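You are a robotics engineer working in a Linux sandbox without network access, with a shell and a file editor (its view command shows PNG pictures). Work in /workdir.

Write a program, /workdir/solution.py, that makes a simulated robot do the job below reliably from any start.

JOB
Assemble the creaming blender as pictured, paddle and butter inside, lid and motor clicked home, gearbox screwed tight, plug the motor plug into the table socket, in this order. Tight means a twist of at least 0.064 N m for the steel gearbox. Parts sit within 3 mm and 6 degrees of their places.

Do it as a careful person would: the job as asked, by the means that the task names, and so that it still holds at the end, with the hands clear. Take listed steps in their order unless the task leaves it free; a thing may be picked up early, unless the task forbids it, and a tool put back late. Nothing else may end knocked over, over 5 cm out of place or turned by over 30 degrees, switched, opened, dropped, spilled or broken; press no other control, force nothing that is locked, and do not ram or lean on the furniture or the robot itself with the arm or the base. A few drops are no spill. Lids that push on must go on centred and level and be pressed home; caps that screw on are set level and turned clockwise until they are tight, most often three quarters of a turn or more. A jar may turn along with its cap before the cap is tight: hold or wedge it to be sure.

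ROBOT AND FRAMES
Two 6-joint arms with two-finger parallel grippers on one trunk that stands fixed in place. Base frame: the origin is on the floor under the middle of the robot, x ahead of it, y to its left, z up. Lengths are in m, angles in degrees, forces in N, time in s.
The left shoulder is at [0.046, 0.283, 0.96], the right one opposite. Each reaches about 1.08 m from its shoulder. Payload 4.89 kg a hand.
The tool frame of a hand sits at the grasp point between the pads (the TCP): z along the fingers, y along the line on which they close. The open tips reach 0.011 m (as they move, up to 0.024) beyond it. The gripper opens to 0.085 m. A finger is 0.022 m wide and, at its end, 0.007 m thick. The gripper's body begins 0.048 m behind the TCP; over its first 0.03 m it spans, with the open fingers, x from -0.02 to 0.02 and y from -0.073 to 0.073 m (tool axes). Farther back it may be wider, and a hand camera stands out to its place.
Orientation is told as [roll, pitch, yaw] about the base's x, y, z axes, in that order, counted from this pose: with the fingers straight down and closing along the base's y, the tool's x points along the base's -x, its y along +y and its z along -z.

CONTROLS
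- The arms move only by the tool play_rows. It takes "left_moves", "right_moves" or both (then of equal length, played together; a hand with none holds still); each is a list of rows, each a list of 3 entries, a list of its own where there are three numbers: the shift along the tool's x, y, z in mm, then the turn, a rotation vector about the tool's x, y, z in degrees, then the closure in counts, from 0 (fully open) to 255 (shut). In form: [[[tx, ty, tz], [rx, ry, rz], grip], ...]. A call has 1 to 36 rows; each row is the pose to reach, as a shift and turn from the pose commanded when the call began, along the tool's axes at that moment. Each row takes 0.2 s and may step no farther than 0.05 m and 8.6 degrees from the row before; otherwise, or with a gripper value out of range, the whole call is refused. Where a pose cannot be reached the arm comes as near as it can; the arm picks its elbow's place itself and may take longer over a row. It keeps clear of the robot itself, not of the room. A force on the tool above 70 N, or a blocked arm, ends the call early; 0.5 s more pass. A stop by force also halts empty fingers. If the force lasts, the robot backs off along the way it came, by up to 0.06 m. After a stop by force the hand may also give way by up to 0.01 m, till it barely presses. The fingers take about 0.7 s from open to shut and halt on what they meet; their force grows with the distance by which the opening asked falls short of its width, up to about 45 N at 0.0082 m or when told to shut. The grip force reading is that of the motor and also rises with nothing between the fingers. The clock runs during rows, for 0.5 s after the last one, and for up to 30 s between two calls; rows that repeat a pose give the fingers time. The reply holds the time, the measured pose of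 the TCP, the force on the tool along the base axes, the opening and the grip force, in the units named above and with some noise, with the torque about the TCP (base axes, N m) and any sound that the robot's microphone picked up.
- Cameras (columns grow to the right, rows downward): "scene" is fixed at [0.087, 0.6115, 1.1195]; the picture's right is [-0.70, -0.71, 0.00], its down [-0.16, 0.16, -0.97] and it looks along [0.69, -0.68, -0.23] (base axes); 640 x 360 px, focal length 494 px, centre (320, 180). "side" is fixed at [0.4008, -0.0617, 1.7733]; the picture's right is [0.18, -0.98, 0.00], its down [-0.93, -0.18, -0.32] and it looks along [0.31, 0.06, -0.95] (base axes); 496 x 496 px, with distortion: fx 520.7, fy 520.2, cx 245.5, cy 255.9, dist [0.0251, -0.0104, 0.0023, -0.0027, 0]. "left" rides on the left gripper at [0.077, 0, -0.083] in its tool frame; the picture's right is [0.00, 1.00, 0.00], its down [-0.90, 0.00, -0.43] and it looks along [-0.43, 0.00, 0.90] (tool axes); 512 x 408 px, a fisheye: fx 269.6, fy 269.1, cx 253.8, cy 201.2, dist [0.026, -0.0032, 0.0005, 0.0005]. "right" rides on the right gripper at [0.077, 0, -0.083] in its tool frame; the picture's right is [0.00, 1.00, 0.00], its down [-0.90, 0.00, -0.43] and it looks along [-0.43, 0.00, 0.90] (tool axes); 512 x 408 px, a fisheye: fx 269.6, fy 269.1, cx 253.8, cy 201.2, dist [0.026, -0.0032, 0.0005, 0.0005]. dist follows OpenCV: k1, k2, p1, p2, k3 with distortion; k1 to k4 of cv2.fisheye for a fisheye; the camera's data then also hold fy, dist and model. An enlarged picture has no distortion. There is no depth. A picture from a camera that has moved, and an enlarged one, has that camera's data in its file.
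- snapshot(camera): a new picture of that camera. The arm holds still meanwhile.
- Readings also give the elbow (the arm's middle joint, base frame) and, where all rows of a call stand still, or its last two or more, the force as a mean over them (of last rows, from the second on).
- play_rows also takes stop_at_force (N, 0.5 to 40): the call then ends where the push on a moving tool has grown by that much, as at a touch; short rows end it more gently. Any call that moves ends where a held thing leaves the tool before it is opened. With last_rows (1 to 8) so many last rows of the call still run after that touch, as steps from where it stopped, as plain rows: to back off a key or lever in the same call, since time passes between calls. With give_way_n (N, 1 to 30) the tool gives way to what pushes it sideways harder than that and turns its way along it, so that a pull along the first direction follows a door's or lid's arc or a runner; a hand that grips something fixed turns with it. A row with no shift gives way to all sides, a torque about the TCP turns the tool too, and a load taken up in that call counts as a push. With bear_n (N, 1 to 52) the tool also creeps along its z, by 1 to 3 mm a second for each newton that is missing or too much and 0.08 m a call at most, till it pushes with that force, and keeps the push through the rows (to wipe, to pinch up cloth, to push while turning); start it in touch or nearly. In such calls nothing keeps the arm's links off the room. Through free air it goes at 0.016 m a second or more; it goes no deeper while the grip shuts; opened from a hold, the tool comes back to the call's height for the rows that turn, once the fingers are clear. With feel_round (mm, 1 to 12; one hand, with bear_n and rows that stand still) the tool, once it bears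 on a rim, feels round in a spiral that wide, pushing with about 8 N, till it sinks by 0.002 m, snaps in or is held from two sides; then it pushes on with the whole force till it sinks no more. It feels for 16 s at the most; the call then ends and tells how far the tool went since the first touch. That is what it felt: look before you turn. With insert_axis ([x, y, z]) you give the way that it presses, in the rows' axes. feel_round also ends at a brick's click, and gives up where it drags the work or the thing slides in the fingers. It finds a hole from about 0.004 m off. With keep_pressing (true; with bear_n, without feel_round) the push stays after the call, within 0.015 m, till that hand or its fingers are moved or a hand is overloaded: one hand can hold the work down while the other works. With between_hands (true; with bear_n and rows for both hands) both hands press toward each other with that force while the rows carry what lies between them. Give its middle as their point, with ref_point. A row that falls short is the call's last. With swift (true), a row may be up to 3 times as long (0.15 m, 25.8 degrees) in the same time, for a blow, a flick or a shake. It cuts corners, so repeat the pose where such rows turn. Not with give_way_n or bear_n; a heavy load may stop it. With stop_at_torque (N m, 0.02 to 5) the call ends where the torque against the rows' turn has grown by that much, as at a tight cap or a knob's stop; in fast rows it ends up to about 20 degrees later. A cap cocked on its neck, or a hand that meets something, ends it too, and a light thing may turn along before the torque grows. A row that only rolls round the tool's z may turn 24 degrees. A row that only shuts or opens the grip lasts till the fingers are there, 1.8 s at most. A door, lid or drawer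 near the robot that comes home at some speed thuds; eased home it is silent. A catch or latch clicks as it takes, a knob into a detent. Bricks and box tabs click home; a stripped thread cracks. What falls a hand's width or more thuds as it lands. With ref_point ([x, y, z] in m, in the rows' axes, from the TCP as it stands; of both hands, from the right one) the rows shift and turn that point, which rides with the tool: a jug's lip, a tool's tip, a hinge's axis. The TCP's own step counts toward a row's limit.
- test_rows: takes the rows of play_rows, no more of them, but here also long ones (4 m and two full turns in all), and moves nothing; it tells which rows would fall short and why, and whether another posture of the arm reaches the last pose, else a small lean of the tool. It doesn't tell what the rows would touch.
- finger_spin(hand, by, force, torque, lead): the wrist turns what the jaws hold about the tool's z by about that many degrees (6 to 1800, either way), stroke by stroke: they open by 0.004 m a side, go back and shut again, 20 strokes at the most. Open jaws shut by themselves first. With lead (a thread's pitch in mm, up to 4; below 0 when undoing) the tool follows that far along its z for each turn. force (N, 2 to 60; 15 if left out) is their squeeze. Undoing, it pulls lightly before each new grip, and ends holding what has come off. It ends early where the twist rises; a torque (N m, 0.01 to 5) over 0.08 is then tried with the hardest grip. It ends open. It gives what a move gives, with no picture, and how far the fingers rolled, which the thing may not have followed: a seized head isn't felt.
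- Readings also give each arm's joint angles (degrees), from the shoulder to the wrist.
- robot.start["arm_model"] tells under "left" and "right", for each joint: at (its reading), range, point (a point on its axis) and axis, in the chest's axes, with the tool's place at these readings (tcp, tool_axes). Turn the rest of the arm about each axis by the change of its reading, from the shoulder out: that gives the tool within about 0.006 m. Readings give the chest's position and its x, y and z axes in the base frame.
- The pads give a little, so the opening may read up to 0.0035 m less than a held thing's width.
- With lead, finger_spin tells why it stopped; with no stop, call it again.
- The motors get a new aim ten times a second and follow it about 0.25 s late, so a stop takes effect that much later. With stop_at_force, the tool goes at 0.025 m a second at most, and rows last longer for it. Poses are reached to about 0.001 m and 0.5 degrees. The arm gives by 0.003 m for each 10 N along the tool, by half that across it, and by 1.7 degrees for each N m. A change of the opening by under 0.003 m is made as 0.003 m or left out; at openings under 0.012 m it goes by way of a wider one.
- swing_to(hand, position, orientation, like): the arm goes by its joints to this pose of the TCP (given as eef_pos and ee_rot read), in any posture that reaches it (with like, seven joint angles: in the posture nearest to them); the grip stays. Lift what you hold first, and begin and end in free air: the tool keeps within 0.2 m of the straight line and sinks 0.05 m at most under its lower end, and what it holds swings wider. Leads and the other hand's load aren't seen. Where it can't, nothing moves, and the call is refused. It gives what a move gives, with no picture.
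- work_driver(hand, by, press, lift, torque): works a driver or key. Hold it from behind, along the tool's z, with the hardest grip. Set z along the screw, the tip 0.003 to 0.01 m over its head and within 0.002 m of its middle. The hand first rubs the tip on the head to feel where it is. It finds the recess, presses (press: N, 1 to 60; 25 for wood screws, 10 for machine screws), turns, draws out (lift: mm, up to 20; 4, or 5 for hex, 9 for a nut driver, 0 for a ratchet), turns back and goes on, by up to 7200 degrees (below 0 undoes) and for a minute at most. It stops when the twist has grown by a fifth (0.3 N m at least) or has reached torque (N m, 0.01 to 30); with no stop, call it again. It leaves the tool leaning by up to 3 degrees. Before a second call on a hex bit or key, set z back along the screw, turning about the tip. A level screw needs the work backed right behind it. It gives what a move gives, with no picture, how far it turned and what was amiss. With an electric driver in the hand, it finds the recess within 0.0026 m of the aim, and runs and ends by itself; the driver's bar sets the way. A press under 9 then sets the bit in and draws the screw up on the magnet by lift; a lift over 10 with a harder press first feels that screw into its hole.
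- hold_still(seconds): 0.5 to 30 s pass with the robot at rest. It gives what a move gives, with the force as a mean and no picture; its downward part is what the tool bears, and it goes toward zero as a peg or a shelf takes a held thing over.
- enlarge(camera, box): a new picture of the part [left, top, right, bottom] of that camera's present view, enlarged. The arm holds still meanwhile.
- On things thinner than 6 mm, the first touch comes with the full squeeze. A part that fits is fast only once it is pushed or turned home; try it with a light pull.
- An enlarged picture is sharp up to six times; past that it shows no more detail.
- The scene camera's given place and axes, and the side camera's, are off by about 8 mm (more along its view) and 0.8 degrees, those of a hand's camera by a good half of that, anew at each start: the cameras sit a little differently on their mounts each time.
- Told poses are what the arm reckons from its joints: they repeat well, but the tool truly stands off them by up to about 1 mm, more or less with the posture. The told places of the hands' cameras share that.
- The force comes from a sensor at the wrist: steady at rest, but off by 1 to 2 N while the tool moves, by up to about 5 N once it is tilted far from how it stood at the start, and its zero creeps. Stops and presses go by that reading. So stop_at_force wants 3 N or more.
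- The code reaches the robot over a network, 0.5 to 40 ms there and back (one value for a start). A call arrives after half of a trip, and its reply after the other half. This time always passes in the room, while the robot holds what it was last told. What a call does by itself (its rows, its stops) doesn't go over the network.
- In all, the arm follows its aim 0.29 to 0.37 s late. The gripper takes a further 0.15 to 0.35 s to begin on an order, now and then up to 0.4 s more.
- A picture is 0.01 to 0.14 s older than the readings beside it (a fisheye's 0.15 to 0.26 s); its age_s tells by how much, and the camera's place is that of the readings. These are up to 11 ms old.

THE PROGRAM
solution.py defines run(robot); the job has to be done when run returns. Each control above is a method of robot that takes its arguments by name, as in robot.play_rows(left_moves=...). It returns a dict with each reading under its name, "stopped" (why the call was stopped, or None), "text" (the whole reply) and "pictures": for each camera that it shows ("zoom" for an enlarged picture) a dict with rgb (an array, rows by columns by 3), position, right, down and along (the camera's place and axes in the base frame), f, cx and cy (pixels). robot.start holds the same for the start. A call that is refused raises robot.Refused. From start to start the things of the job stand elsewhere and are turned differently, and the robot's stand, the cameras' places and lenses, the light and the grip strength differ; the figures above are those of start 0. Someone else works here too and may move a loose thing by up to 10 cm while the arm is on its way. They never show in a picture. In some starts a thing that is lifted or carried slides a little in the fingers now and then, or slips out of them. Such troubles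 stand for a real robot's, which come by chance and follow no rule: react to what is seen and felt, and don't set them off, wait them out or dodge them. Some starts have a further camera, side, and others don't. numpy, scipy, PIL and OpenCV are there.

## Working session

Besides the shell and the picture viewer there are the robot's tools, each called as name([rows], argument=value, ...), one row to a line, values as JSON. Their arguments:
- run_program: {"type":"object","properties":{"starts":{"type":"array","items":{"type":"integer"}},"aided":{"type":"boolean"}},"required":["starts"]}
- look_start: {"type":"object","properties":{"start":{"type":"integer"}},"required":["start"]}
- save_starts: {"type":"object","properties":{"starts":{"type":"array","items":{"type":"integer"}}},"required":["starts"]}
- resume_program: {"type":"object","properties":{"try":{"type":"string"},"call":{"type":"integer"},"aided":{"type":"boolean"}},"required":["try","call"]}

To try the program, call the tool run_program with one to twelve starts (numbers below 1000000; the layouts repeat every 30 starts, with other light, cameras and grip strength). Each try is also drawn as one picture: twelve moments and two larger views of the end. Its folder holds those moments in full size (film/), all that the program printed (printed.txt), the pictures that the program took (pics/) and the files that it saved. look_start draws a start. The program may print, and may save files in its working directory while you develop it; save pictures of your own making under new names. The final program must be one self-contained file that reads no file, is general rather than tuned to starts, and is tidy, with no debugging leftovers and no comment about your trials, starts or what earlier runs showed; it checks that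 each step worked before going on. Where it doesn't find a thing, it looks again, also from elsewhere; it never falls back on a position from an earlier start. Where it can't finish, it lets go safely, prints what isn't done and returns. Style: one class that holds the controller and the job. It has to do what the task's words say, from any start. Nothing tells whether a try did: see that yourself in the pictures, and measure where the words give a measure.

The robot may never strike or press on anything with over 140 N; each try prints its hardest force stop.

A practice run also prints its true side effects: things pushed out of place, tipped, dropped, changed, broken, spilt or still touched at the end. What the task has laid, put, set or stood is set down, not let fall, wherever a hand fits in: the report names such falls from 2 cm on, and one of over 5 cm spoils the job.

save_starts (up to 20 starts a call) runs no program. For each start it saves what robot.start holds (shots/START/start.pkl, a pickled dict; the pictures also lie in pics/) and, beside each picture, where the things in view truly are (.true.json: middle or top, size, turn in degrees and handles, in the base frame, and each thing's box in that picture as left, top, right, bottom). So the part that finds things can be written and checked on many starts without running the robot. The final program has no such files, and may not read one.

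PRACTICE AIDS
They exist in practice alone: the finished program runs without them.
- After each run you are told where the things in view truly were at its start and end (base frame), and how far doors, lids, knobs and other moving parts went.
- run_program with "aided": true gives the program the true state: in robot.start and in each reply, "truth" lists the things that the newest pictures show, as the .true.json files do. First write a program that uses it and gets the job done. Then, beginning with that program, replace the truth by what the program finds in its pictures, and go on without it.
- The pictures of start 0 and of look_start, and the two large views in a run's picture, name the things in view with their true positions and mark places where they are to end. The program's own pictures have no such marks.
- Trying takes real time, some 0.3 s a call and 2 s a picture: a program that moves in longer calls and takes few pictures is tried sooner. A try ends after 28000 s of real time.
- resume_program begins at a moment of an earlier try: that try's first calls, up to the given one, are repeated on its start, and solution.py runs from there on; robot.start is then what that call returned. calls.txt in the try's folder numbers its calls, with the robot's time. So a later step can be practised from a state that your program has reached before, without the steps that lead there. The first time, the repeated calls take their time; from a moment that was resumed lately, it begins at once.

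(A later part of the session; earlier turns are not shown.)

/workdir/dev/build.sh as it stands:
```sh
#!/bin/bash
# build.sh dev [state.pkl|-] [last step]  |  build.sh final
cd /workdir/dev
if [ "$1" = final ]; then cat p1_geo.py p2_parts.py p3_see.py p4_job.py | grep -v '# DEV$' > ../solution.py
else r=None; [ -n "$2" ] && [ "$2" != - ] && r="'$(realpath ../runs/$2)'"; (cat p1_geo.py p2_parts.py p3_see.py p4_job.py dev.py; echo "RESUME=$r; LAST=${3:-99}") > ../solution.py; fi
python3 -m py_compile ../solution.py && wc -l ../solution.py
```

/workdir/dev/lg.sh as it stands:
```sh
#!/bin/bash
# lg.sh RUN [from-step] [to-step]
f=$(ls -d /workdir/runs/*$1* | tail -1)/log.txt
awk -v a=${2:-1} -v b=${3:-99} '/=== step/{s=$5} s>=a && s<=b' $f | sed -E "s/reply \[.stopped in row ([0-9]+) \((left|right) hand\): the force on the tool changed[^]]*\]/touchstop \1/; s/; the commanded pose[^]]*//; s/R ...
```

View /workdir/runs/017_start77/film.png

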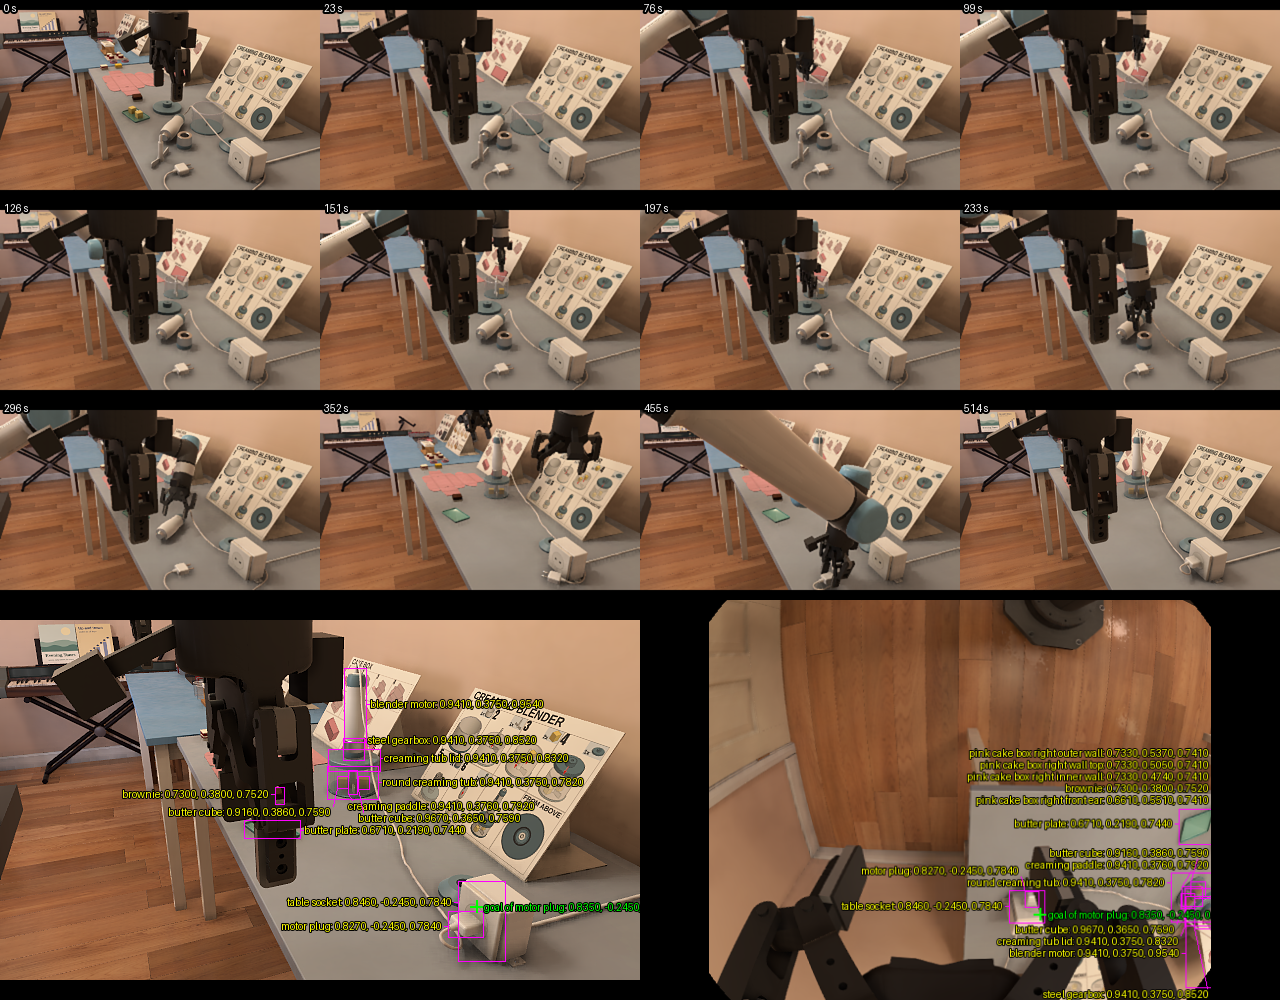

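```bash
cd /workdir; for r in runs/01[145]*; do echo -n "${r: -2}: "; grep -E "touch (plug|motor|lid|paddle)|press " $r/log.txt | cut -d' ' -f3- | sed 's/touch //; s/press /p/; s/True/T/; s/False/F/' | tr '\n' ';'; echo; done; dev/build.sh dev -
```

```text
60: paddle -0.6;lid 0.9;p26 -0.0 T;motor 1.1;p26 -0.1 T;plug 13.9;p26 1.3 T;
67: paddle -0.3;lid 1.1;p26 -0.4 T;motor 1.5;p26 1.3 F;p34 0.3 T;plug 13.2;p26 0.5 T;
68: paddle -0.7;lid 1.2;p26 -0.1 T;motor 1.8;p26 0.1 T;plug 12.6;p26 -0.4 T;
69: paddle -0.8;lid 0.4;p26 -0.9 T;motor 1.2;p26 0.5 F;p34 -0.4 T;plug 17.6;plug 17.9;p26 4.3 F;p34 -0.0 T;
70: paddle 0.3;lid 1.9;p26 0.2 T;
71: paddle -0.1;lid 0.7;p26 -0.5 T;motor 0.1;p26 -1.6 T;plug 12.2;p26 -0.6 T;
72: paddle -0.9;lid 1.1;p26 0.0 T;motor 11.5;motor 11.8;p26 -0.2 T;plug 17.4;plug 17.4;p26 6.2 F;p34 4.5 F;p44 -0.3 T;
73: paddle -0.5;lid 1.2;p26 -0.2 T;motor 1.0;p26 -0.6 T;plug 14.6;plug 14.0;p26 6.1 F;p34 0.2 T;
74: paddle -0.4;lid 1.2;p26 -0.3 T;motor 1.4;p26 0.1 T;
75: paddle -0.7;lid 0.9;p26 -0.5 T;motor 0.9;p26 -0.1 T;plug 16.8;plug 12.0;p26 4.5 F;p34 -1.0 T;
76: paddle -0.7;lid 1.2;p26 -0.2 T;motor 13.1;motor 11.7;p26 -0.3 T;plug 13.9;p26 4.2 F;p34 0.1 T;
77: paddle -1.0;lid 0.9;p26 -0.3 T;motor 0.5;p26 -0.8 T;
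78: paddle -0.8;lid 2.7;p26 1.3 T;motor 1.0;p26 -0.1 T;plug 14.1;plug 13.0;p26 0.3 T;
79: paddle -0.1;lid 1.0;p26 -1.3 T;motor 11.5;motor 1.1;p26 -0.6 T;plug 17.3;plug 12.5;p26 6.0 F;p34 -0.7 T;
80: paddle -0.2;lid 1.2;p26 -0.2 T;motor 7.4;motor 0.9;p26 -0.7 T;plug 13.4;p26 4.7 F;p34 0.3 T;
81: 
82: paddle -0.4;lid 1.3;p26 -0.8 T;
1577 ../solution.py
```

run_program(starts=[81,82,83,84,85,86,87,88,89], aided=true)

```text
start 81: the program ran to its end; ended at 368 s after 188 calls; force stops 0; side effects: none; picture: runs/018_start81/film.png
truly, at the start (base frame, m): round creaming tub middle [0.932, 0.03, 0.782], turned 14.0 degrees; creaming paddle middle [0.65, 0.054, 0.786], turned -22.0 degrees; butter cube middle [0.66, 0.239, 0.757], turned -99.0 degrees; butter cube middle [0.646, 0.186, 0.757], turned -108.0 degrees; creaming tub lid middle [0.903, 0.194, 0.757], turned -95.0 degrees; steel gearbox middle [0.752, 0.067, 0.763], turned 159.0 degrees; blender motor middle [0.768, -0.117, 0.765], turned -163.0 degrees; motor plug middle [0.757, -0.244, 0.749], turned -90.0 degrees; table socket middle [0.846, -0.245, 0.784], turned -90.0 degrees; butter plate middle [0.653, 0.213, 0.744], turned -104.0 degrees; brownie middle [0.73, 0.38, 0.752], turned -96.0 degrees
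truly, at the end (base frame, m): round creaming tub middle [0.859, 0.024, 0.782], turned -27.0 degrees; creaming paddle middle [0.859, 0.024, 0.792], turned -32.0 degrees; butter cube middle [0.844, 0.001, 0.759], turned 149.0 degrees; butter cube middle [0.874, 0.047, 0.759], turned -121.0 degrees; creaming tub lid middle [0.859, 0.024, 0.832], turned -108.0 degrees; steel gearbox middle [0.859, 0.024, 0.852], turned -24.0 degrees; blender motor middle [0.859, 0.024, 0.954], turned -139.0 degrees; motor plug middle [0.827, -0.245, 0.784], turned -90.0 degrees; table socket middle [0.846, -0.245, 0.784], turned -90.0 degrees; pink cake box right front ear middle [0.661, 0.551, 0.741], turned to -0.0 degrees (shut 90.0, open 0.0); brownie middle [0.73, 0.38, 0.752], turned -96.0 degrees; pink cake box right inner wall middle [0.733, 0.474, 0.741], turned to 0.0 degrees (shut 90.0, open 0.0); pink cake box right wall top middle [0.733, 0.505, 0.741], turned to -0.0 degrees (shut 90.0, open 0.0); butter plate middle [0.653, 0.213, 0.744], turned -104.0 degrees; pink cake box right outer wall middle [0.733, 0.537, 0.741], turned to -0.0 degrees (shut 90.0, open 0.0)
truly, parts that move: pink cake box right inner wall turns from 90 (shut) to 0 (open) degrees: 0 at the start, 0 to 0 on the way, 0 at the end; pink cake box right wall top turns from 90 (shut) to 0 (open) degrees: -0 at the start, -0 to -0 on the way, -0 at the end; pink cake box right outer wall turns from 90 (shut) to 0 (open) degrees: -0 at the start, -0 to -0 on the way, -0 at the end; pink cake box right front ear turns from 90 (shut) to 0 (open) degrees: -0 at the start, -0 to -0 on the way, -0 at the end; pink cake box right back ear turns from 90 (shut) to 0 (open) degrees: 0 at the start, 0 to 0 on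 the way, 0 at the end; pink cake box right lid wing turns from 90 (shut) to 0 (open) degrees: 0 at the start, 0 to 0 on the way, 0 at the end
The blender is assembled and plugged in.

start 82: the program ran to its end; ended at 326 s after 167 calls; force stops 0; side effects: none; picture: runs/018_start82/film.png
truly, at the start (base frame, m): round creaming tub middle [0.816, 0.028, 0.782], turned -87.0 degrees; creaming paddle middle [0.806, 0.231, 0.786], turned -53.0 degrees; butter cube middle [0.674, 0.262, 0.757], turned -82.0 degrees; butter cube middle [0.677, 0.208, 0.757], turned -91.0 degrees; creaming tub lid middle [0.949, 0.223, 0.757], turned -73.0 degrees; steel gearbox middle [0.671, 0.031, 0.763], turned -107.0 degrees; blender motor middle [1.003, -0.017, 0.766], turned 169.0 degrees; motor plug middle [0.711, -0.188, 0.749], turned -86.0 degrees; table socket middle [0.846, -0.245, 0.784], turned -90.0 degrees; butter plate middle [0.675, 0.235, 0.744], turned -87.0 degrees; brownie middle [0.73, 0.38, 0.752], turned -96.0 degrees
truly, at the end (base frame, m): round creaming tub middle [0.818, 0.024, 0.782], turned -92.0 degrees; creaming paddle middle [0.819, 0.024, 0.792], turned -74.0 degrees; butter cube middle [0.792, 0.017, 0.759], turned -165.0 degrees; butter cube middle [0.845, 0.032, 0.759], turned -74.0 degrees; creaming tub lid middle [0.818, 0.024, 0.832], turned -88.0 degrees; steel gearbox middle [0.818, 0.024, 0.852], turned 67.0 degrees; blender motor middle [0.818, 0.024, 0.954], turned -151.0 degrees; motor plug middle [0.827, -0.245, 0.784], turned -90.0 degrees; table socket middle [0.846, -0.245, 0.784], turned -90.0 degrees; pink cake box right front ear middle [0.661, 0.551, 0.741], turned to -0.0 degrees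 (shut 90.0, open 0.0); brownie middle [0.73, 0.38, 0.752], turned -96.0 degrees; pink cake box right inner wall middle [0.733, 0.474, 0.741], turned to 0.0 degrees (shut 90.0, open 0.0); butter plate middle [0.675, 0.235, 0.744], turned -87.0 degrees; pink cake box right wall top middle [0.733, 0.505, 0.741], turned to -0.0 degrees (shut 90.0, open 0.0); pink cake box right outer wall middle [0.733, 0.537, 0.741], turned to -0.0 degrees (shut 90.0, open 0.0)
truly, parts that move: pink cake box right inner wall turns from 90 (shut) to 0 (open) degrees: 0 at the start, 0 to 0 on the way, 0 at the end; pink cake box right wall top turns from 90 (shut) to 0 (open) degrees: -0 at the start, -0 to -0 on the way, -0 at the end; pink cake box right outer wall turns from 90 (shut) to 0 (open) degrees: -0 at the start, -0 to -0 on the way, -0 at the end; pink cake box right front ear turns from 90 (shut) to 0 (open) degrees: -0 at the start, -0 to -0 on the way, -0 at the end; pink cake box right back ear turns from 90 (shut) to 0 (open) degrees: 0 at the start, 0 to 0 on the way, 0 at the end; pink cake box right lid wing turns from 90 (shut) to 0 (open) degrees: 0 at the start, 0 to 0 on the way, 0 at the end
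The blender is assembled and plugged in.

start 83: the program ran to its end; ended at 357 s after 179 calls; force stops 0; side effects: none; picture: runs/018_start83/film.png
truly, at the start (base frame, m): round creaming tub middle [0.696, 0.023, 0.782], turned 111.0 degrees; creaming paddle middle [0.883, 0.303, 0.786], turned 53.0 degrees; butter cube middle [0.669, 0.255, 0.757], turned -95.0 degrees; butter cube middle [0.66, 0.202, 0.757], turned -104.0 degrees; creaming tub lid middle [0.901, 0.15, 0.757], turned -169.0 degrees; steel gearbox middle [0.768, -0.135, 0.763], turned -96.0 degrees; blender motor middle [0.935, 0.016, 0.767], turned 39.0 degrees; motor plug middle [0.695, -0.158, 0.749], turned -93.0 degrees; table socket middle [0.846, -0.245, 0.784], turned -90.0 degrees; butter plate middle [0.665, 0.228, 0.744], turned -100.0 degrees; brownie middle [0.73, 0.38, 0.752], turned -96.0 degrees; pink cake box right inner wall middle [0.733, 0.474, 0.741], turned to 0.0 degrees (shut 90.0, open 0.0); pink cake box right wall top middle [0.733, 0.505, 0.741], turned to -0.0 degrees (shut 90.0, open 0.0)
truly, at the end (base frame, m): round creaming tub middle [0.696, 0.021, 0.782], turned 111.0 degrees; creaming paddle middle [0.697, 0.021, 0.792], turned 30.0 degrees; butter cube middle [0.71, -0.002, 0.759], turned -59.0 degrees; butter cube middle [0.682, 0.046, 0.759], turned 29.0 degrees; creaming tub lid middle [0.696, 0.021, 0.832], turned 169.0 degrees; steel gearbox middle [0.696, 0.021, 0.852], turned 93.0 degrees; blender motor middle [0.696, 0.021, 0.954], turned -65.0 degrees; motor plug middle [0.827, -0.245, 0.784], turned -90.0 degrees; table socket middle [0.846, -0.245, 0.784], turned -90.0 degrees; pink cake box right front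 ear middle [0.661, 0.551, 0.741], turned to -0.0 degrees (shut 90.0, open 0.0); brownie middle [0.73, 0.38, 0.752], turned -96.0 degrees; pink cake box right inner wall middle [0.733, 0.474, 0.741], turned to 0.0 degrees (shut 90.0, open 0.0); butter plate middle [0.665, 0.228, 0.744], turned -100.0 degrees; pink cake box right wall top middle [0.733, 0.505, 0.741], turned to -0.0 degrees (shut 90.0, open 0.0); pink cake box right outer wall middle [0.733, 0.537, 0.741], turned to -0.0 degrees (shut 90.0, open 0.0)
truly, parts that move: pink cake box right inner wall turns from 90 (shut) to 0 (open) degrees: 0 at the start, 0 to 0 on the way, 0 at the end; pink cake box right wall top turns from 90 (shut) to 0 (open) degrees: -0 at the start, -0 to -0 on the way, -0 at the end; pink cake box right outer wall turns from 90 (shut) to 0 (open) degrees: -0 at the start, -0 to -0 on the way, -0 at the end; pink cake box right front ear turns from 90 (shut) to 0 (open) degrees: -0 at the start, -0 to -0 on the way, -0 at the end; pink cake box right lid wing turns from 90 (shut) to 0 (open) degrees: 0 at the start, 0 to 0 on the way, 0 at the end; pink cake box right back ear turns from 90 (shut) to 0 (open) degrees: 0 at the start, 0 to 0 on the way, 0 at the end
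The blender is assembled and plugged in.

start 84: the program ran to its end; ended at 330 s after 164 calls; force stops 0; side effects: none; picture: runs/018_start84/film.png
truly, at the start (base frame, m): round creaming tub middle [0.801, 0.055, 0.782], turned 54.0 degrees; creaming paddle middle [0.963, 0.211, 0.786], turned 65.0 degrees; butter cube middle [0.897, 0.312, 0.757], turned -108.0 degrees; butter cube middle [0.876, 0.262, 0.757], turned -117.0 degrees; creaming tub lid middle [1.004, 0.083, 0.757], turned 139.0 degrees; steel gearbox middle [0.687, -0.019, 0.763], turned -114.0 degrees; blender motor middle [0.883, -0.115, 0.766], turned 96.0 degrees; motor plug middle [0.579, 0.014, 0.749], turned -134.0 degrees; table socket middle [0.637, -0.135, 0.784], turned -135.0 degrees; motor cord middle [0.691, -0.123, 0.752]
truly, at the end (base frame, m): round creaming tub middle [0.797, 0.057, 0.782], turned 48.0 degrees; creaming paddle middle [0.798, 0.057, 0.792], turned 44.0 degrees; butter cube middle [0.779, 0.078, 0.759], turned 43.0 degrees; butter cube middle [0.817, 0.037, 0.759], turned 134.0 degrees; creaming tub lid middle [0.797, 0.057, 0.832], turned 134.0 degrees; steel gearbox middle [0.797, 0.057, 0.852], turned 71.0 degrees; blender motor middle [0.797, 0.057, 0.954], turned 175.0 degrees; motor plug middle [0.624, -0.122, 0.784], turned -134.0 degrees; table socket middle [0.637, -0.135, 0.784], turned -135.0 degrees
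truly, parts that move: pink cake box right inner wall turns from 90 (shut) to 0 (open) degrees: 0 at the start, 0 to 0 on the way, 0 at the end; pink cake box right wall top turns from 90 (shut) to 0 (open) degrees: -0 at the start, -0 to -0 on the way, -0 at the end; pink cake box right outer wall turns from 90 (shut) to 0 (open) degrees: -0 at the start, -0 to -0 on the way, -0 at the end; pink cake box right back ear turns from 90 (shut) to 0 (open) degrees: 0 at the start, 0 to 0 on the way, 0 at the end; pink cake box right lid wing turns from 90 (shut) to 0 (open) degrees: 0 at the start, 0 to 0 on the way, 0 at the end; pink cake box right front ear turns from 90 (shut) to 0 (open) degrees: -0 at the start, -0 to -0 on the way, -0 at the end
The blender is assembled and plugged in.

start 85: the program ran to its end; ended at 346 s after 170 calls; force stops 0; side effects: none; picture: runs/018_start85/film.png
truly, at the start (base frame, m): round creaming tub middle [0.953, 0.117, 0.782], turned -74.0 degrees; creaming paddle middle [0.75, 0.259, 0.786], turned -56.0 degrees; butter cube middle [0.635, 0.319, 0.757], turned -83.0 degrees; butter cube middle [0.637, 0.265, 0.757], turned -92.0 degrees; creaming tub lid middle [0.934, 0.315, 0.757], turned -117.0 degrees; steel gearbox middle [0.802, 0.09, 0.763], turned -3.0 degrees; blender motor middle [0.703, 0.11, 0.766], turned 24.0 degrees; motor plug middle [0.666, -0.048, 0.749], turned -98.0 degrees; table socket middle [0.846, -0.145, 0.784], turned -90.0 degrees; butter plate middle [0.636, 0.292, 0.744], turned -88.0 degrees; motor cord middle [0.773, -0.042, 0.746]
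truly, at the end (base frame, m): round creaming tub middle [0.907, 0.154, 0.782], turned -91.0 degrees; creaming paddle middle [0.907, 0.154, 0.792], turned -27.0 degrees; butter cube middle [0.895, 0.13, 0.759], turned -117.0 degrees; butter cube middle [0.92, 0.178, 0.759], turned -27.0 degrees; creaming tub lid middle [0.907, 0.154, 0.832], turned -132.0 degrees; steel gearbox middle [0.907, 0.154, 0.852], turned 173.0 degrees; blender motor middle [0.907, 0.154, 0.954], turned -170.0 degrees; motor plug middle [0.827, -0.145, 0.784], turned -90.0 degrees; table socket middle [0.846, -0.145, 0.784], turned -90.0 degrees; butter plate middle [0.636, 0.292, 0.744], turned -88.0 degrees; brownie middle [0.73, 0.48, 0.752], turned -96.0 degrees
truly, parts that move: pink cake box right inner wall turns from 90 (shut) to 0 (open) degrees: 0 at the start, 0 to 0 on the way, 0 at the end; pink cake box right wall top turns from 90 (shut) to 0 (open) degrees: -0 at the start, -0 to -0 on the way, -0 at the end; pink cake box right outer wall turns from 90 (shut) to 0 (open) degrees: -0 at the start, -0 to -0 on the way, -0 at the end; pink cake box right front ear turns from 90 (shut) to 0 (open) degrees: -0 at the start, -0 to -0 on the way, -0 at the end; pink cake box right back ear turns from 90 (shut) to 0 (open) degrees: 0 at the start, 0 to 0 on the way, 0 at the end; pink cake box right lid wing turns from 90 (shut) to 0 (open) degrees: 0 at the start, 0 to 0 on the way, 0 at the end
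The blender is assembled and plugged in.

start 86: the program ran to its end; ended at 520 s after 241 calls; force stops 0; side effects: none; picture: runs/018_start86/film.png
truly, at the start (base frame, m): round creaming tub middle [0.7, -0.03, 0.782], turned 15.0 degrees; creaming paddle middle [0.75, 0.122, 0.786], turned 60.0 degrees; butter cube middle [0.643, 0.187, 0.757], turned -73.0 degrees; butter cube middle [0.654, 0.134, 0.757], turned -82.0 degrees; creaming tub lid middle [0.897, 0.284, 0.757], turned -59.0 degrees; steel gearbox middle [0.826, -0.005, 0.763], turned -87.0 degrees; blender motor middle [0.945, 0.006, 0.765], turned -138.0 degrees; motor plug middle [0.697, -0.18, 0.749], turned -90.0 degrees; table socket middle [0.846, -0.245, 0.784], turned -90.0 degrees; butter plate middle [0.648, 0.16, 0.744], turned -78.0 degrees; motor cord middle [0.817, -0.172, 0.756]; brownie middle [0.73, 0.38, 0.752], turned -96.0 degrees
truly, at the end (base frame, m): round creaming tub middle [0.693, -0.026, 0.782], turned 6.0 degrees; creaming paddle middle [0.693, -0.026, 0.792], turned 41.0 degrees; butter cube middle [0.674, -0.005, 0.759], turned 43.0 degrees; butter cube middle [0.712, -0.047, 0.759], turned 130.0 degrees; creaming tub lid middle [0.693, -0.026, 0.832], turned -95.0 degrees; steel gearbox middle [0.693, -0.026, 0.852], turned 91.0 degrees; blender motor middle [0.693, -0.026, 0.954], turned 172.0 degrees; motor plug middle [0.827, -0.245, 0.784], turned -90.0 degrees; table socket middle [0.846, -0.245, 0.784], turned -90.0 degrees; pink cake box right front ear middle [0.661, 0.551, 0.741], turned to -0.0 degrees (shut 90.0, open 0.0); brownie middle [0.73, 0.38, 0.752], turned -96.0 degrees; pink cake box right inner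 wall middle [0.733, 0.474, 0.741], turned to 0.0 degrees (shut 90.0, open 0.0); pink cake box right wall top middle [0.733, 0.505, 0.741], turned to -0.0 degrees (shut 90.0, open 0.0); pink cake box right outer wall middle [0.733, 0.537, 0.741], turned to -0.0 degrees (shut 90.0, open 0.0)
truly, parts that move: pink cake box right inner wall turns from 90 (shut) to 0 (open) degrees: 0 at the start, 0 to 0 on the way, 0 at the end; pink cake box right wall top turns from 90 (shut) to 0 (open) degrees: -0 at the start, -0 to -0 on the way, -0 at the end; pink cake box right outer wall turns from 90 (shut) to 0 (open) degrees: -0 at the start, -0 to -0 on the way, -0 at the end; pink cake box right front ear turns from 90 (shut) to 0 (open) degrees: -0 at the start, -0 to -0 on the way, -0 at the end; pink cake box right lid wing turns from 90 (shut) to 0 (open) degrees: 0 at the start, 0 to 0 on the way, 0 at the end; pink cake box right back ear turns from 90 (shut) to 0 (open) degrees: 0 at the start, 0 to 0 on the way, 0 at the end
Could not set the gearbox on: the gearbox slipped out of the fingers.
Could not click the motor in: the motor slipped out of the fingers.
The blender is assembled and plugged in.

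start 87: the program ran to its end; ended at 380 s after 190 calls; force stops 0; side effects: none; picture: runs/018_start87/film.png
truly, at the start (base frame, m): round creaming tub middle [0.916, 0.058, 0.782], turned -26.0 degrees; creaming paddle middle [0.78, 0.106, 0.786], turned -71.0 degrees; butter cube middle [0.659, 0.17, 0.757], turned -80.0 degrees; butter cube middle [0.663, 0.117, 0.757], turned -89.0 degrees; creaming tub lid middle [0.947, 0.276, 0.757], turned -133.0 degrees; steel gearbox middle [0.73, 0.006, 0.763], turned -16.0 degrees; blender motor middle [0.715, -0.145, 0.765], turned 39.0 degrees; motor plug middle [0.683, -0.233, 0.749], turned -123.0 degrees; table socket middle [0.846, -0.245, 0.784], turned -90.0 degrees; motor cord middle [0.759, -0.206, 0.746]; butter plate middle [0.661, 0.143, 0.744], turned -85.0 degrees; brownie middle [0.73, 0.38, 0.752], turned -96.0 degrees
truly, at the end (base frame, m): round creaming tub middle [0.892, 0.106, 0.782], turned -38.0 degrees; creaming paddle middle [0.892, 0.106, 0.792], turned -33.0 degrees; butter cube middle [0.877, 0.083, 0.759], turned -123.0 degrees; butter cube middle [0.907, 0.127, 0.759], turned -31.0 degrees; creaming tub lid middle [0.892, 0.106, 0.832], turned -153.0 degrees; steel gearbox middle [0.892, 0.106, 0.852], turned -169.0 degrees; blender motor middle [0.892, 0.106, 0.954], turned 171.0 degrees; motor plug middle [0.828, -0.245, 0.784], turned -90.0 degrees; table socket middle [0.846, -0.245, 0.784], turned -90.0 degrees; pink cake box right front ear middle [0.661, 0.551, 0.741], turned to -0.0 degrees (shut 90.0, open 0.0); brownie middle [0.73, 0.38, 0.752], turned -96.0 degrees; pink cake box right inner wall middle [0.733, 0.474, 0.741], turned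 to 0.0 degrees (shut 90.0, open 0.0); pink cake box right wall top middle [0.733, 0.505, 0.741], turned to -0.0 degrees (shut 90.0, open 0.0); pink cake box right outer wall middle [0.733, 0.537, 0.741], turned to -0.0 degrees (shut 90.0, open 0.0)
truly, parts that move: pink cake box right inner wall turns from 90 (shut) to 0 (open) degrees: 0 at the start, 0 to 0 on the way, 0 at the end; pink cake box right wall top turns from 90 (shut) to 0 (open) degrees: -0 at the start, -0 to -0 on the way, -0 at the end; pink cake box right outer wall turns from 90 (shut) to 0 (open) degrees: -0 at the start, -0 to -0 on the way, -0 at the end; pink cake box right front ear turns from 90 (shut) to 0 (open) degrees: -0 at the start, -0 to -0 on the way, -0 at the end; pink cake box right lid wing turns from 90 (shut) to 0 (open) degrees: 0 at the start, 0 to 0 on the way, 0 at the end; pink cake box right back ear turns from 90 (shut) to 0 (open) degrees: 0 at the start, 0 to 0 on the way, 0 at the end
The blender is assembled and plugged in.

start 88: the program ran to its end; ended at 339 s after 171 calls; force stops 0; side effects: none; picture: runs/018_start88/film.png
truly, at the start (base frame, m): round creaming tub middle [0.763, 0.0, 0.782], turned 69.0 degrees; creaming paddle middle [0.939, -0.032, 0.786], turned 128.0 degrees; butter cube middle [0.694, 0.224, 0.757], turned -78.0 degrees; butter cube middle [0.701, 0.171, 0.757], turned -87.0 degrees; creaming tub lid middle [0.925, 0.232, 0.757], turned 53.0 degrees; steel gearbox middle [0.624, -0.022, 0.763], turned -136.0 degrees; blender motor middle [0.93, -0.154, 0.838], turned -79.0 degrees; motor plug middle [0.731, -0.244, 0.749], turned -79.0 degrees; table socket middle [0.846, -0.245, 0.784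], turned -90.0 degrees; butter plate middle [0.698, 0.198, 0.744], turned -83.0 degrees; motor cord middle [0.884, -0.275, 0.792]; brownie middle [0.73, 0.38, 0.752], turned -96.0 degrees
truly, at the end (base frame, m): round creaming tub middle [0.763, 0.001, 0.782], turned 70.0 degrees; creaming paddle middle [0.763, 0.001, 0.792], turned 130.0 degrees; butter cube middle [0.742, -0.017, 0.759], turned -140.0 degrees; butter cube middle [0.785, 0.017, 0.759], turned -51.0 degrees; creaming tub lid middle [0.763, 0.001, 0.832], turned 32.0 degrees; steel gearbox middle [0.763, 0.001, 0.852], turned 44.0 degrees; blender motor middle [0.763, 0.001, 0.954], turned -48.0 degrees; motor plug middle [0.827, -0.245, 0.784], turned -90.0 degrees; table socket middle [0.846, -0.245, 0.784], turned -90.0 degrees; pink cake box right front ear middle [0.661, 0.551, 0.741], turned to -0.0 degrees (shut 90.0, open 0.0); brownie middle [0.73, 0.38, 0.752], turned -96.0 degrees; pink cake box right inner wall middle [0.733, 0.474, 0.741], turned to 0.0 degrees (shut 90.0, open 0.0); pink cake box right wall top middle [0.733, 0.505, 0.741], turned to -0.0 degrees (shut 90.0, open 0.0); pink cake box right outer wall middle [0.733, 0.537, 0.741], turned to -0.0 degrees (shut 90.0, open 0.0)
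truly, parts that move: pink cake box right inner wall turns from 90 (shut) to 0 (open) degrees: 0 at the start, 0 to 0 on the way, 0 at the end; pink cake box right wall top turns from 90 (shut) to 0 (open) degrees: -0 at the start, -0 to -0 on the way, -0 at the end; pink cake box right outer wall turns from 90 (shut) to 0 (open) degrees: -0 at the start, -0 to -0 on the way, -0 at the end; pink cake box right front ear turns from 90 (shut) to 0 (open) degrees: -0 at the start, -0 to -0 on the way, -0 at the end; pink cake box right back ear turns from 90 (shut) to 0 (open) degrees: 0 at the start, 0 to 0 on the way, 0 at the end; pink cake box right lid wing turns from 90 (shut) to 0 (open) degrees: 0 at the start, 0 to 0 on the way, 0 at the end
The blender is assembled and plugged in.

start 89: the program ran to its end; ended at 354 s after 176 calls; force stops 0; side effects: none; picture: runs/018_start89/film.png
truly, at the start (base frame, m): round creaming tub middle [0.825, 0.067, 0.782], turned -90.0 degrees; creaming paddle middle [0.992, 0.0, 0.786], turned 180.0 degrees; butter cube middle [0.715, 0.267, 0.757], turned -85.0 degrees; butter cube middle [0.715, 0.213, 0.757], turned -94.0 degrees; creaming tub lid middle [0.909, 0.335, 0.757], turned 84.0 degrees; steel gearbox middle [1.002, 0.063, 0.763], turned -45.0 degrees; blender motor middle [0.681, 0.057, 0.766], turned 57.0 degrees; motor plug middle [0.747, -0.13, 0.749], turned -90.0 degrees; table socket middle [0.896, -0.195, 0.784], turned -90.0 degrees; butter plate middle [0.715, 0.24, 0.744], turned -90.0 degrees; motor cord middle [0.8, -0.091, 0.747]; brownie middle [0.78, 0.43, 0.752], turned -96.0 degrees
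truly, at the end (base frame, m): round creaming tub middle [0.823, 0.069, 0.782], turned -99.0 degrees; creaming paddle middle [0.823, 0.069, 0.792], turned -180.0 degrees; butter cube middle [0.822, 0.042, 0.759], turned 179.0 degrees; butter cube middle [0.823, 0.096, 0.759], turned -90.0 degrees; creaming tub lid middle [0.823, 0.069, 0.832], turned 50.0 degrees; steel gearbox middle [0.823, 0.069, 0.852], turned 125.0 degrees; blender motor middle [0.823, 0.069, 0.954], turned 177.0 degrees; motor plug middle [0.877, -0.195, 0.784], turned -90.0 degrees; table socket middle [0.896, -0.195, 0.784], turned -90.0 degrees
truly, parts that move: pink cake box right inner wall turns from 90 (shut) to 0 (open) degrees: 0 at the start, 0 to 0 on the way, 0 at the end; pink cake box right wall top turns from 90 (shut) to 0 (open) degrees: -0 at the start, -0 to -0 on the way, -0 at the end; pink cake box right outer wall turns from 90 (shut) to 0 (open) degrees: -0 at the start, -0 to -0 on the way, -0 at the end; pink cake box right front ear turns from 90 (shut) to 0 (open) degrees: -0 at the start, -0 to -0 on the way, -0 at the end; pink cake box right back ear turns from 90 (shut) to 0 (open) degrees: 0 at the start, 0 to 0 on the way, 0 at the end; pink cake box right lid wing turns from 90 (shut) to 0 (open) degrees: 0 at the start, 0 to 0 on the way, 0 at the end
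The blender is assembled and plugged in.
```

```bash
cd /workdir; for r in runs/018*; do echo -n "${r: -2}: "; grep -E "touch (plug|motor|lid|paddle|gearbox)|press " $r/log.txt | cut -d' ' -f3- | sed 's/touch //; s/press /p/; s/True/T/; s/False/F/' | tr '\n' ';'; echo; done; dev/lg.sh 018_start86 6 8 | grep -vE "roll|detect (socket|holder|plug)" | cut -c1-140; for r in runs/018*; do grep -E "held|measure" $r/log.txt | awk -v r=${r: -2} '{for(i=1;i<=NF;i++) if($i=="q" && $(i+1)<0.52) print r,$0}' | cut -c1-150; done
```

```text
81: paddle -0.3;lid 0.8;p26 -1.0 T;gearbox 4.1;motor 16.2;motor 14.3;p26 0.8 F;p34 0.1 T;plug 12.3;p26 -0.4 T;
82: paddle -0.6;lid 0.8;p26 -1.0 T;gearbox 3.7;motor 1.0;p26 -0.9 T;plug 12.7;p26 3.3 F;p34 -0.6 T;
83: paddle -0.3;lid 1.3;p26 -0.6 T;gearbox 3.5;motor 0.4;p26 -0.9 T;plug 17.2;plug 12.2;p26 3.5 F;p34 -0.5 T;
84: paddle -1.1;lid 1.9;p26 -0.4 T;gearbox 4.0;motor 1.4;p26 0.4 T;plug 12.2;p26 -1.3 T;
85: paddle -0.6;lid 1.5;p26 -0.3 T;gearbox 4.1;motor 1.0;p26 -0.3 T;plug 13.9;p26 5.8 F;p34 -0.2 T;
86: paddle -0.5;lid 1.5;p26 -0.0 T;gearbox 3.8;motor 10.3;motor 10.8;p26 -0.4 T;plug 16.7;plug 13.1;p26 4.2 F;p34 -0.0 T;
87: paddle -1.2;lid 1.0;p26 -0.3 T;gearbox 2.8;motor 1.0;p26 -0.2 T;plug 17.5;plug 17.3;p26 8.4 F;p34 3.9 F;p44 -1.6 T;
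88: paddle 0.5;lid 1.2;p26 0.1 T;gearbox 4.1;motor -0.5;p26 -1.7 T;plug 17.0;plug 17.0;p26 6.4 F;p34 4.0 F;p44 -1.0 T;
89: paddle -0.2;lid 1.1;p26 -0.3 T;gearbox 3.0;motor 1.8;p26 0.2 T;plug 17.7;plug 12.8;p26 3.9 F;p34 -0.5 T;
#103 === step 6 set the gearbox on
#103 grip gearbox 2.06 ('left', ([20., 67., 41., 107., 90., -120.]), 0)
#105 measure gearbox q 0.72 moved [0. -1.8 -1.8] [0 0. 0.] ERR [-0.5 -1. -0.7] tilt 0.0/0
#108 grasp gearbox 0.0525 37.8
#109 lifted [0.4, -0.8, -1.7] [0.12, 0.05, -0.03] [0. 0 1.]
#110 reply ['stopped in row 5 (left hand): the held thing left the tool] [0.9, -0.1, 0.1]
#110 DROP gearbox [0.789 -0.023 0.899]
#110 !!! ('the gearbox slipped out of the fingers')
#129 survey 12
#129 detect lid 4 [0.44 0.16 0.13 0.11] 0 0
#129 detect gearbox 5 [0.58 0.46 0.41 0.39] 0 0
#129 detect motor 5 [0.61 0.33 0.28 0.1 ] 4 92
#129 grip gearbox 2.05 ('left', ([19., 63., 48., 111., 90., -121.]), 0)
#131 measure gearbox q 0.74 moved [0.4 -2. -1.8] [0 0. 0.] ERR [0 -0.6 -0.6] tilt 0.0/0
#134 grasp gearbox 0.0525 38.0
#135 lifted [0.9, -0.6, -1.2] [0.11, 0.14, 0.0] [0. 0 1.]
#137 measure lid q 0.71 moved [-0.3 -1.8 -1.2] [0. 0. 0.] ERR [-0.1 -0.5 -0.7] tilt 0.0/0
#139 held gearbox q 0.70 moved [0.2 0.5 33.1] [0.2 1.8 0. ] ERR [-0.2 -1.1 -0.9] tilt 1.5/1
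#141 held gearbox q 0.75 moved [0.2 -0.2 -0.2] [0.1 -0.1 0. ] ERR [-0.4 -0.7 -0.8] tilt 0.2/0
#144 touchstop 15 [-0.1, -0.5, 0.6]
#144 touch gearbox 3.8
#148 measure gearbox q 0.74 moved [0.4 -0.1 0.7] [0 0. -0.] ERR [0.2 -0.7 0. ] tilt 0.0/0
#148 === step 7 screw the gearbox tight
#151 measure gearbox q 0.86 moved [-0.4 0.8 -0.2] [0. 0. -0.] ERR [-0.2 0.2 -0.2] tilt 0.0/0
#154 grasp gearbox 0.0515 38.2
#156 reply ['stopped in row 9 (left hand): the torque grew by the amount asked] [1.4, -0.6, 1.1]
#159 === step 8 click the motor in
#159 grip motor 0.32 ('left', ([14., 72., 42., 144., 78., 160.]), 32)
#161 measure motor q 0.81 moved [0.3 -1.3 -1.7] [-0.2 -0.2 -0.1] ERR [-1.5 0.4 0.1] tilt 92.3/92
#164 grasp motor 0.0525 37.4
#165 reply ['stopped in row 6 (left hand): the held thing left the tool] [1.9, 0.2, -0.1]
#165 DROP motor [0.952 0. 0.821]
#165 !!! ('the motor slipped out of the fingers')
#184 survey 12
#184 detect gearbox 1 [0.54] 0 0
#184 detect motor 4 [0.6 0.22 0.14 0.08] 1 92
#184 grip motor 0.33 ('left', ([14., 73., 40., 143., 78., 160.]), 32)
#186 measure motor q 0.77 moved [0 -1.4 -1.7] [-0.2 -0.2 0. ] ERR [-1.4 0.6 -0.7] tilt 92.3/92
#189 grasp motor 0.0528 37.7
#190 lifted [2.0, 0.2, -4.9] [-0.09, 0.17, -0.12] [-0.8 0.6 -0.04]
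#192 measure gearbox q 0.70 moved [-0.4 -0.9 -1.1] [0. 0. 0.] ERR [-0.2 0.9 -0.2] tilt 0.0/0
#194 held motor q 0.61 moved [0. 0.4 1.6] [0.2 1.6 -0.2] ERR [1.5 -1. 0. ] tilt 1.5/0
#194 measure gearbox q 0.59 moved [1.2 -0.7 -0.4] [0 0 0.] ERR [1. 0.1 -0.5] tilt 0.0/0
#196 touchstop 12 [0.4, 0.7, -5.1]
#196 touch motor 10.3
#199 measure gearbox q 0.70 moved [-0.8 0.4 0.1] [0. 0. 0.] ERR [0.2 0.5 -0.4] tilt 0.0/0
#201 held motor q 0.59 moved [0.1 0.1 0.4] [0 0.3 0. ] ERR [2.5 -1.1 -0.1] tilt 0.2/2
#201 measure gearbox q 0.58 moved [0.9 -0.5 0. ] [0. 0. 0.] ERR [1.2 0.1 -0.4] tilt 0.0/0
#203 touchstop 12 [2.4, 0.4, -4.2]
#203 touch motor 10.8
#204 reply ['the left tool went since the first touch: [0.0003, -0.0005, -0.0001]'] [4.7, 0.9, 5.4]
#205 reply ['heard: snap'] [7.5, 0.6, 21.3]
#205 press 26 -0.4 True
#209 measure motor q 0.61 moved [0.6 0. 0.4] [0. 0 0.] ERR [0.8 0.1 0 ] tilt 0.0/0
81 #27 69s held tub q 0.47 moved [-1.6  0.7  0.4] [-0.3 -0.4  0. ] ERR [ 0.7 -0.5 -1.5] tilt 0.5/0
81 #167 334s measure plug q 0.13 moved [-0.1  0.6  2.9] [1.3 4.5 3.6] ERR [-8.5 -5.1  1.9] tilt 4.7/90
82 #136 272s measure gearbox q 0.49 moved [ 0.9  0.5 -0.1] [ 0. -0. -0.] ERR [1.4 0.6 0.4] tilt 0.0/0
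82 #145 288s measure plug q 0.15 moved [4.3 0.1 4.2] [-2.5  5.5 -1.5] ERR [-6.2 -2.8  4.9] tilt 6.0/90
83 #67 140s measure paddle q 0.50 moved [ 0.  -0.1  0.5] [-0.  -0.   0.1] ERR [-1.4 -0.7  0.6] tilt 0.0/0
83 #69 141s measure paddle q 0.50 moved [ 0.3 -0.1  0.4] [-0. -0.  0.] ERR [-1.2 -0.8  1. ] tilt 0.0/0
83 #78 159s measure lid q 0.51 moved [0.9 1.4 0.4] [-0.  0. -0.] ERR [ 0.2  1.  -0.7] tilt 0.0/0
83 #125 259s measure motor q 0.12 moved [-0.2 -1.1  0. ] [-0.  -0.   3.6] ERR [-28.7 -43.5   0.1] tilt 92.0/92
83 #140 287s held motor q 0.51 moved [0.2 0.  0.3] [-0.1  0.6  0.1] ERR [ 2.9 -1.4  0.4] tilt 0.5/0
83 #150 309s measure plug q 0.14 moved [ 1.1 -3.7  2.1] [-0.6  4.6  6. ] ERR [-8.4 -5.3  2.5] tilt 4.7/90
84 #21 56s measure paddle q 0.46 moved [ 1.3 -0.7  0.5] [0.  0.  0.5] ERR [ 0.   0.4 -1.4] tilt 0.0/0
84 #36 83s measure paddle q 0.51 moved [-0.5  0.1  0.6] [ 0.   0.  -0.4] ERR [-0.9  0.2 -0.1] tilt 0.0/0
84 #143 294s measure plug q 0.09 moved [-0.4  0.4 -0.9] [-0.7 -0.4  0.8] ERR [-11.9   8.6  -2.5] tilt 0.8/90
85 #27 67s held tub q 0.40 moved [-1.7  0.7 -0.1] [-0.6 -1.6 -0. ] ERR [0.7 1.4 0. ] tilt 2.0/1
86 #72 155s held butter 2 q 0.44 moved [ 0.1 -0.  -0.7] [0.1 3.2 0. ] ERR [-0.1  1.2  1. ] tilt 3.5/1
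86 #74 156s held butter 2 q 0.48 moved [ 0.  -0.7  0.2] [-0.1  0.1  0.1] ERR [0.5 1.7 1.9] tilt 0.2/3
86 #81 175s measure butter 2 q 0.28 moved [-2.8  0.4  0.4] [ 0.  -0.   3.3] ERR [ 5.  -2.   0.8] tilt 0.0/0
86 #212 469s measure plug q 0.11 moved [0.5 0.3 0.8] [-2.1 -1.6  2.3] ERR [-22.5  14.5   1.7] tilt 2.6/90
87 #27 68s held tub q 0.37 moved [0.5 0.  3.1] [ 0.4  1.5 -0. ] ERR [ 0.1 -1.9 -4. ] tilt 1.6/0
87 #42 95s held paddle q 0.48 moved [-1.4  0.1  2.2] [-0.1  0.7 -0. ] ERR [-0.3  0.7 -2.5] tilt 0.7/1
87 #44 97s held paddle q 0.48 moved [-0.3  0.1  0.5] [-0.1  0.2 -0.1] ERR [ 0.6  0.7 -3.1] tilt 0.4/1
87 #159 325s measure plug q 0.07 moved [-1.   0.  -1.4] [ 0.7 -0.4  0.2] ERR [-24.8  -6.   -1.3] tilt 0.8/90
88 #136 272s measure gearbox q 0.49 moved [ 1.1  0.  -0.2] [0. 0. 0.] ERR [1.2 0.4 0.1] tilt 0.0/0
89 #21 57s measure paddle q 0.47 moved [ 0.8 -0.2 -0.4] [-0.  -0.   0.6] ERR [-0.6 -0.5 -1.5] tilt 0.0/0
89 #29 70s held paddle q 0.48 moved [-0.5 -0.5  0.2] [-0.7  1.7 -0.2] ERR [-0.3  1.1 -2.2] tilt 2.0/1
89 #38 87s measure paddle q 0.41 moved [-0.9 -0.9  0. ] [-0.  -0.   0.3] ERR [-0.8 -0.7 -0.4] tilt 0.0/0
89 #140 287s held motor q 0.43 moved [-1.9  0.2  8. ] [-0.1 18.9  0.8] ERR [0.7 0.9 0.1] tilt 19.0/18
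89 #140 287s measure gearbox q 0.50 moved [ 0.8 -1.6  0.2] [ 0. -0.  0.] ERR [ 1.6 -0.7 -0.1] tilt 0.0/0
89 #142 290s held motor q 0.51 moved [-0.3 -0.4  1.5] [-0.1 -0.9  0.5] ERR [ 2.2 -0.3  0.6] tilt 1.2/1
89 #142 290s measure gearbox q 0.47 moved [-0.2  0.7 -0.3] [0. 0. 0.] ERR [ 1.4  0.  -0.5] tilt 0.0/0
89 #149 304s measure motor q 0.48 moved [-1.5  0.2  0.6] [ 0. -0.  0.] ERR [-0.1  0.3  0.2] tilt 0.0/0
```

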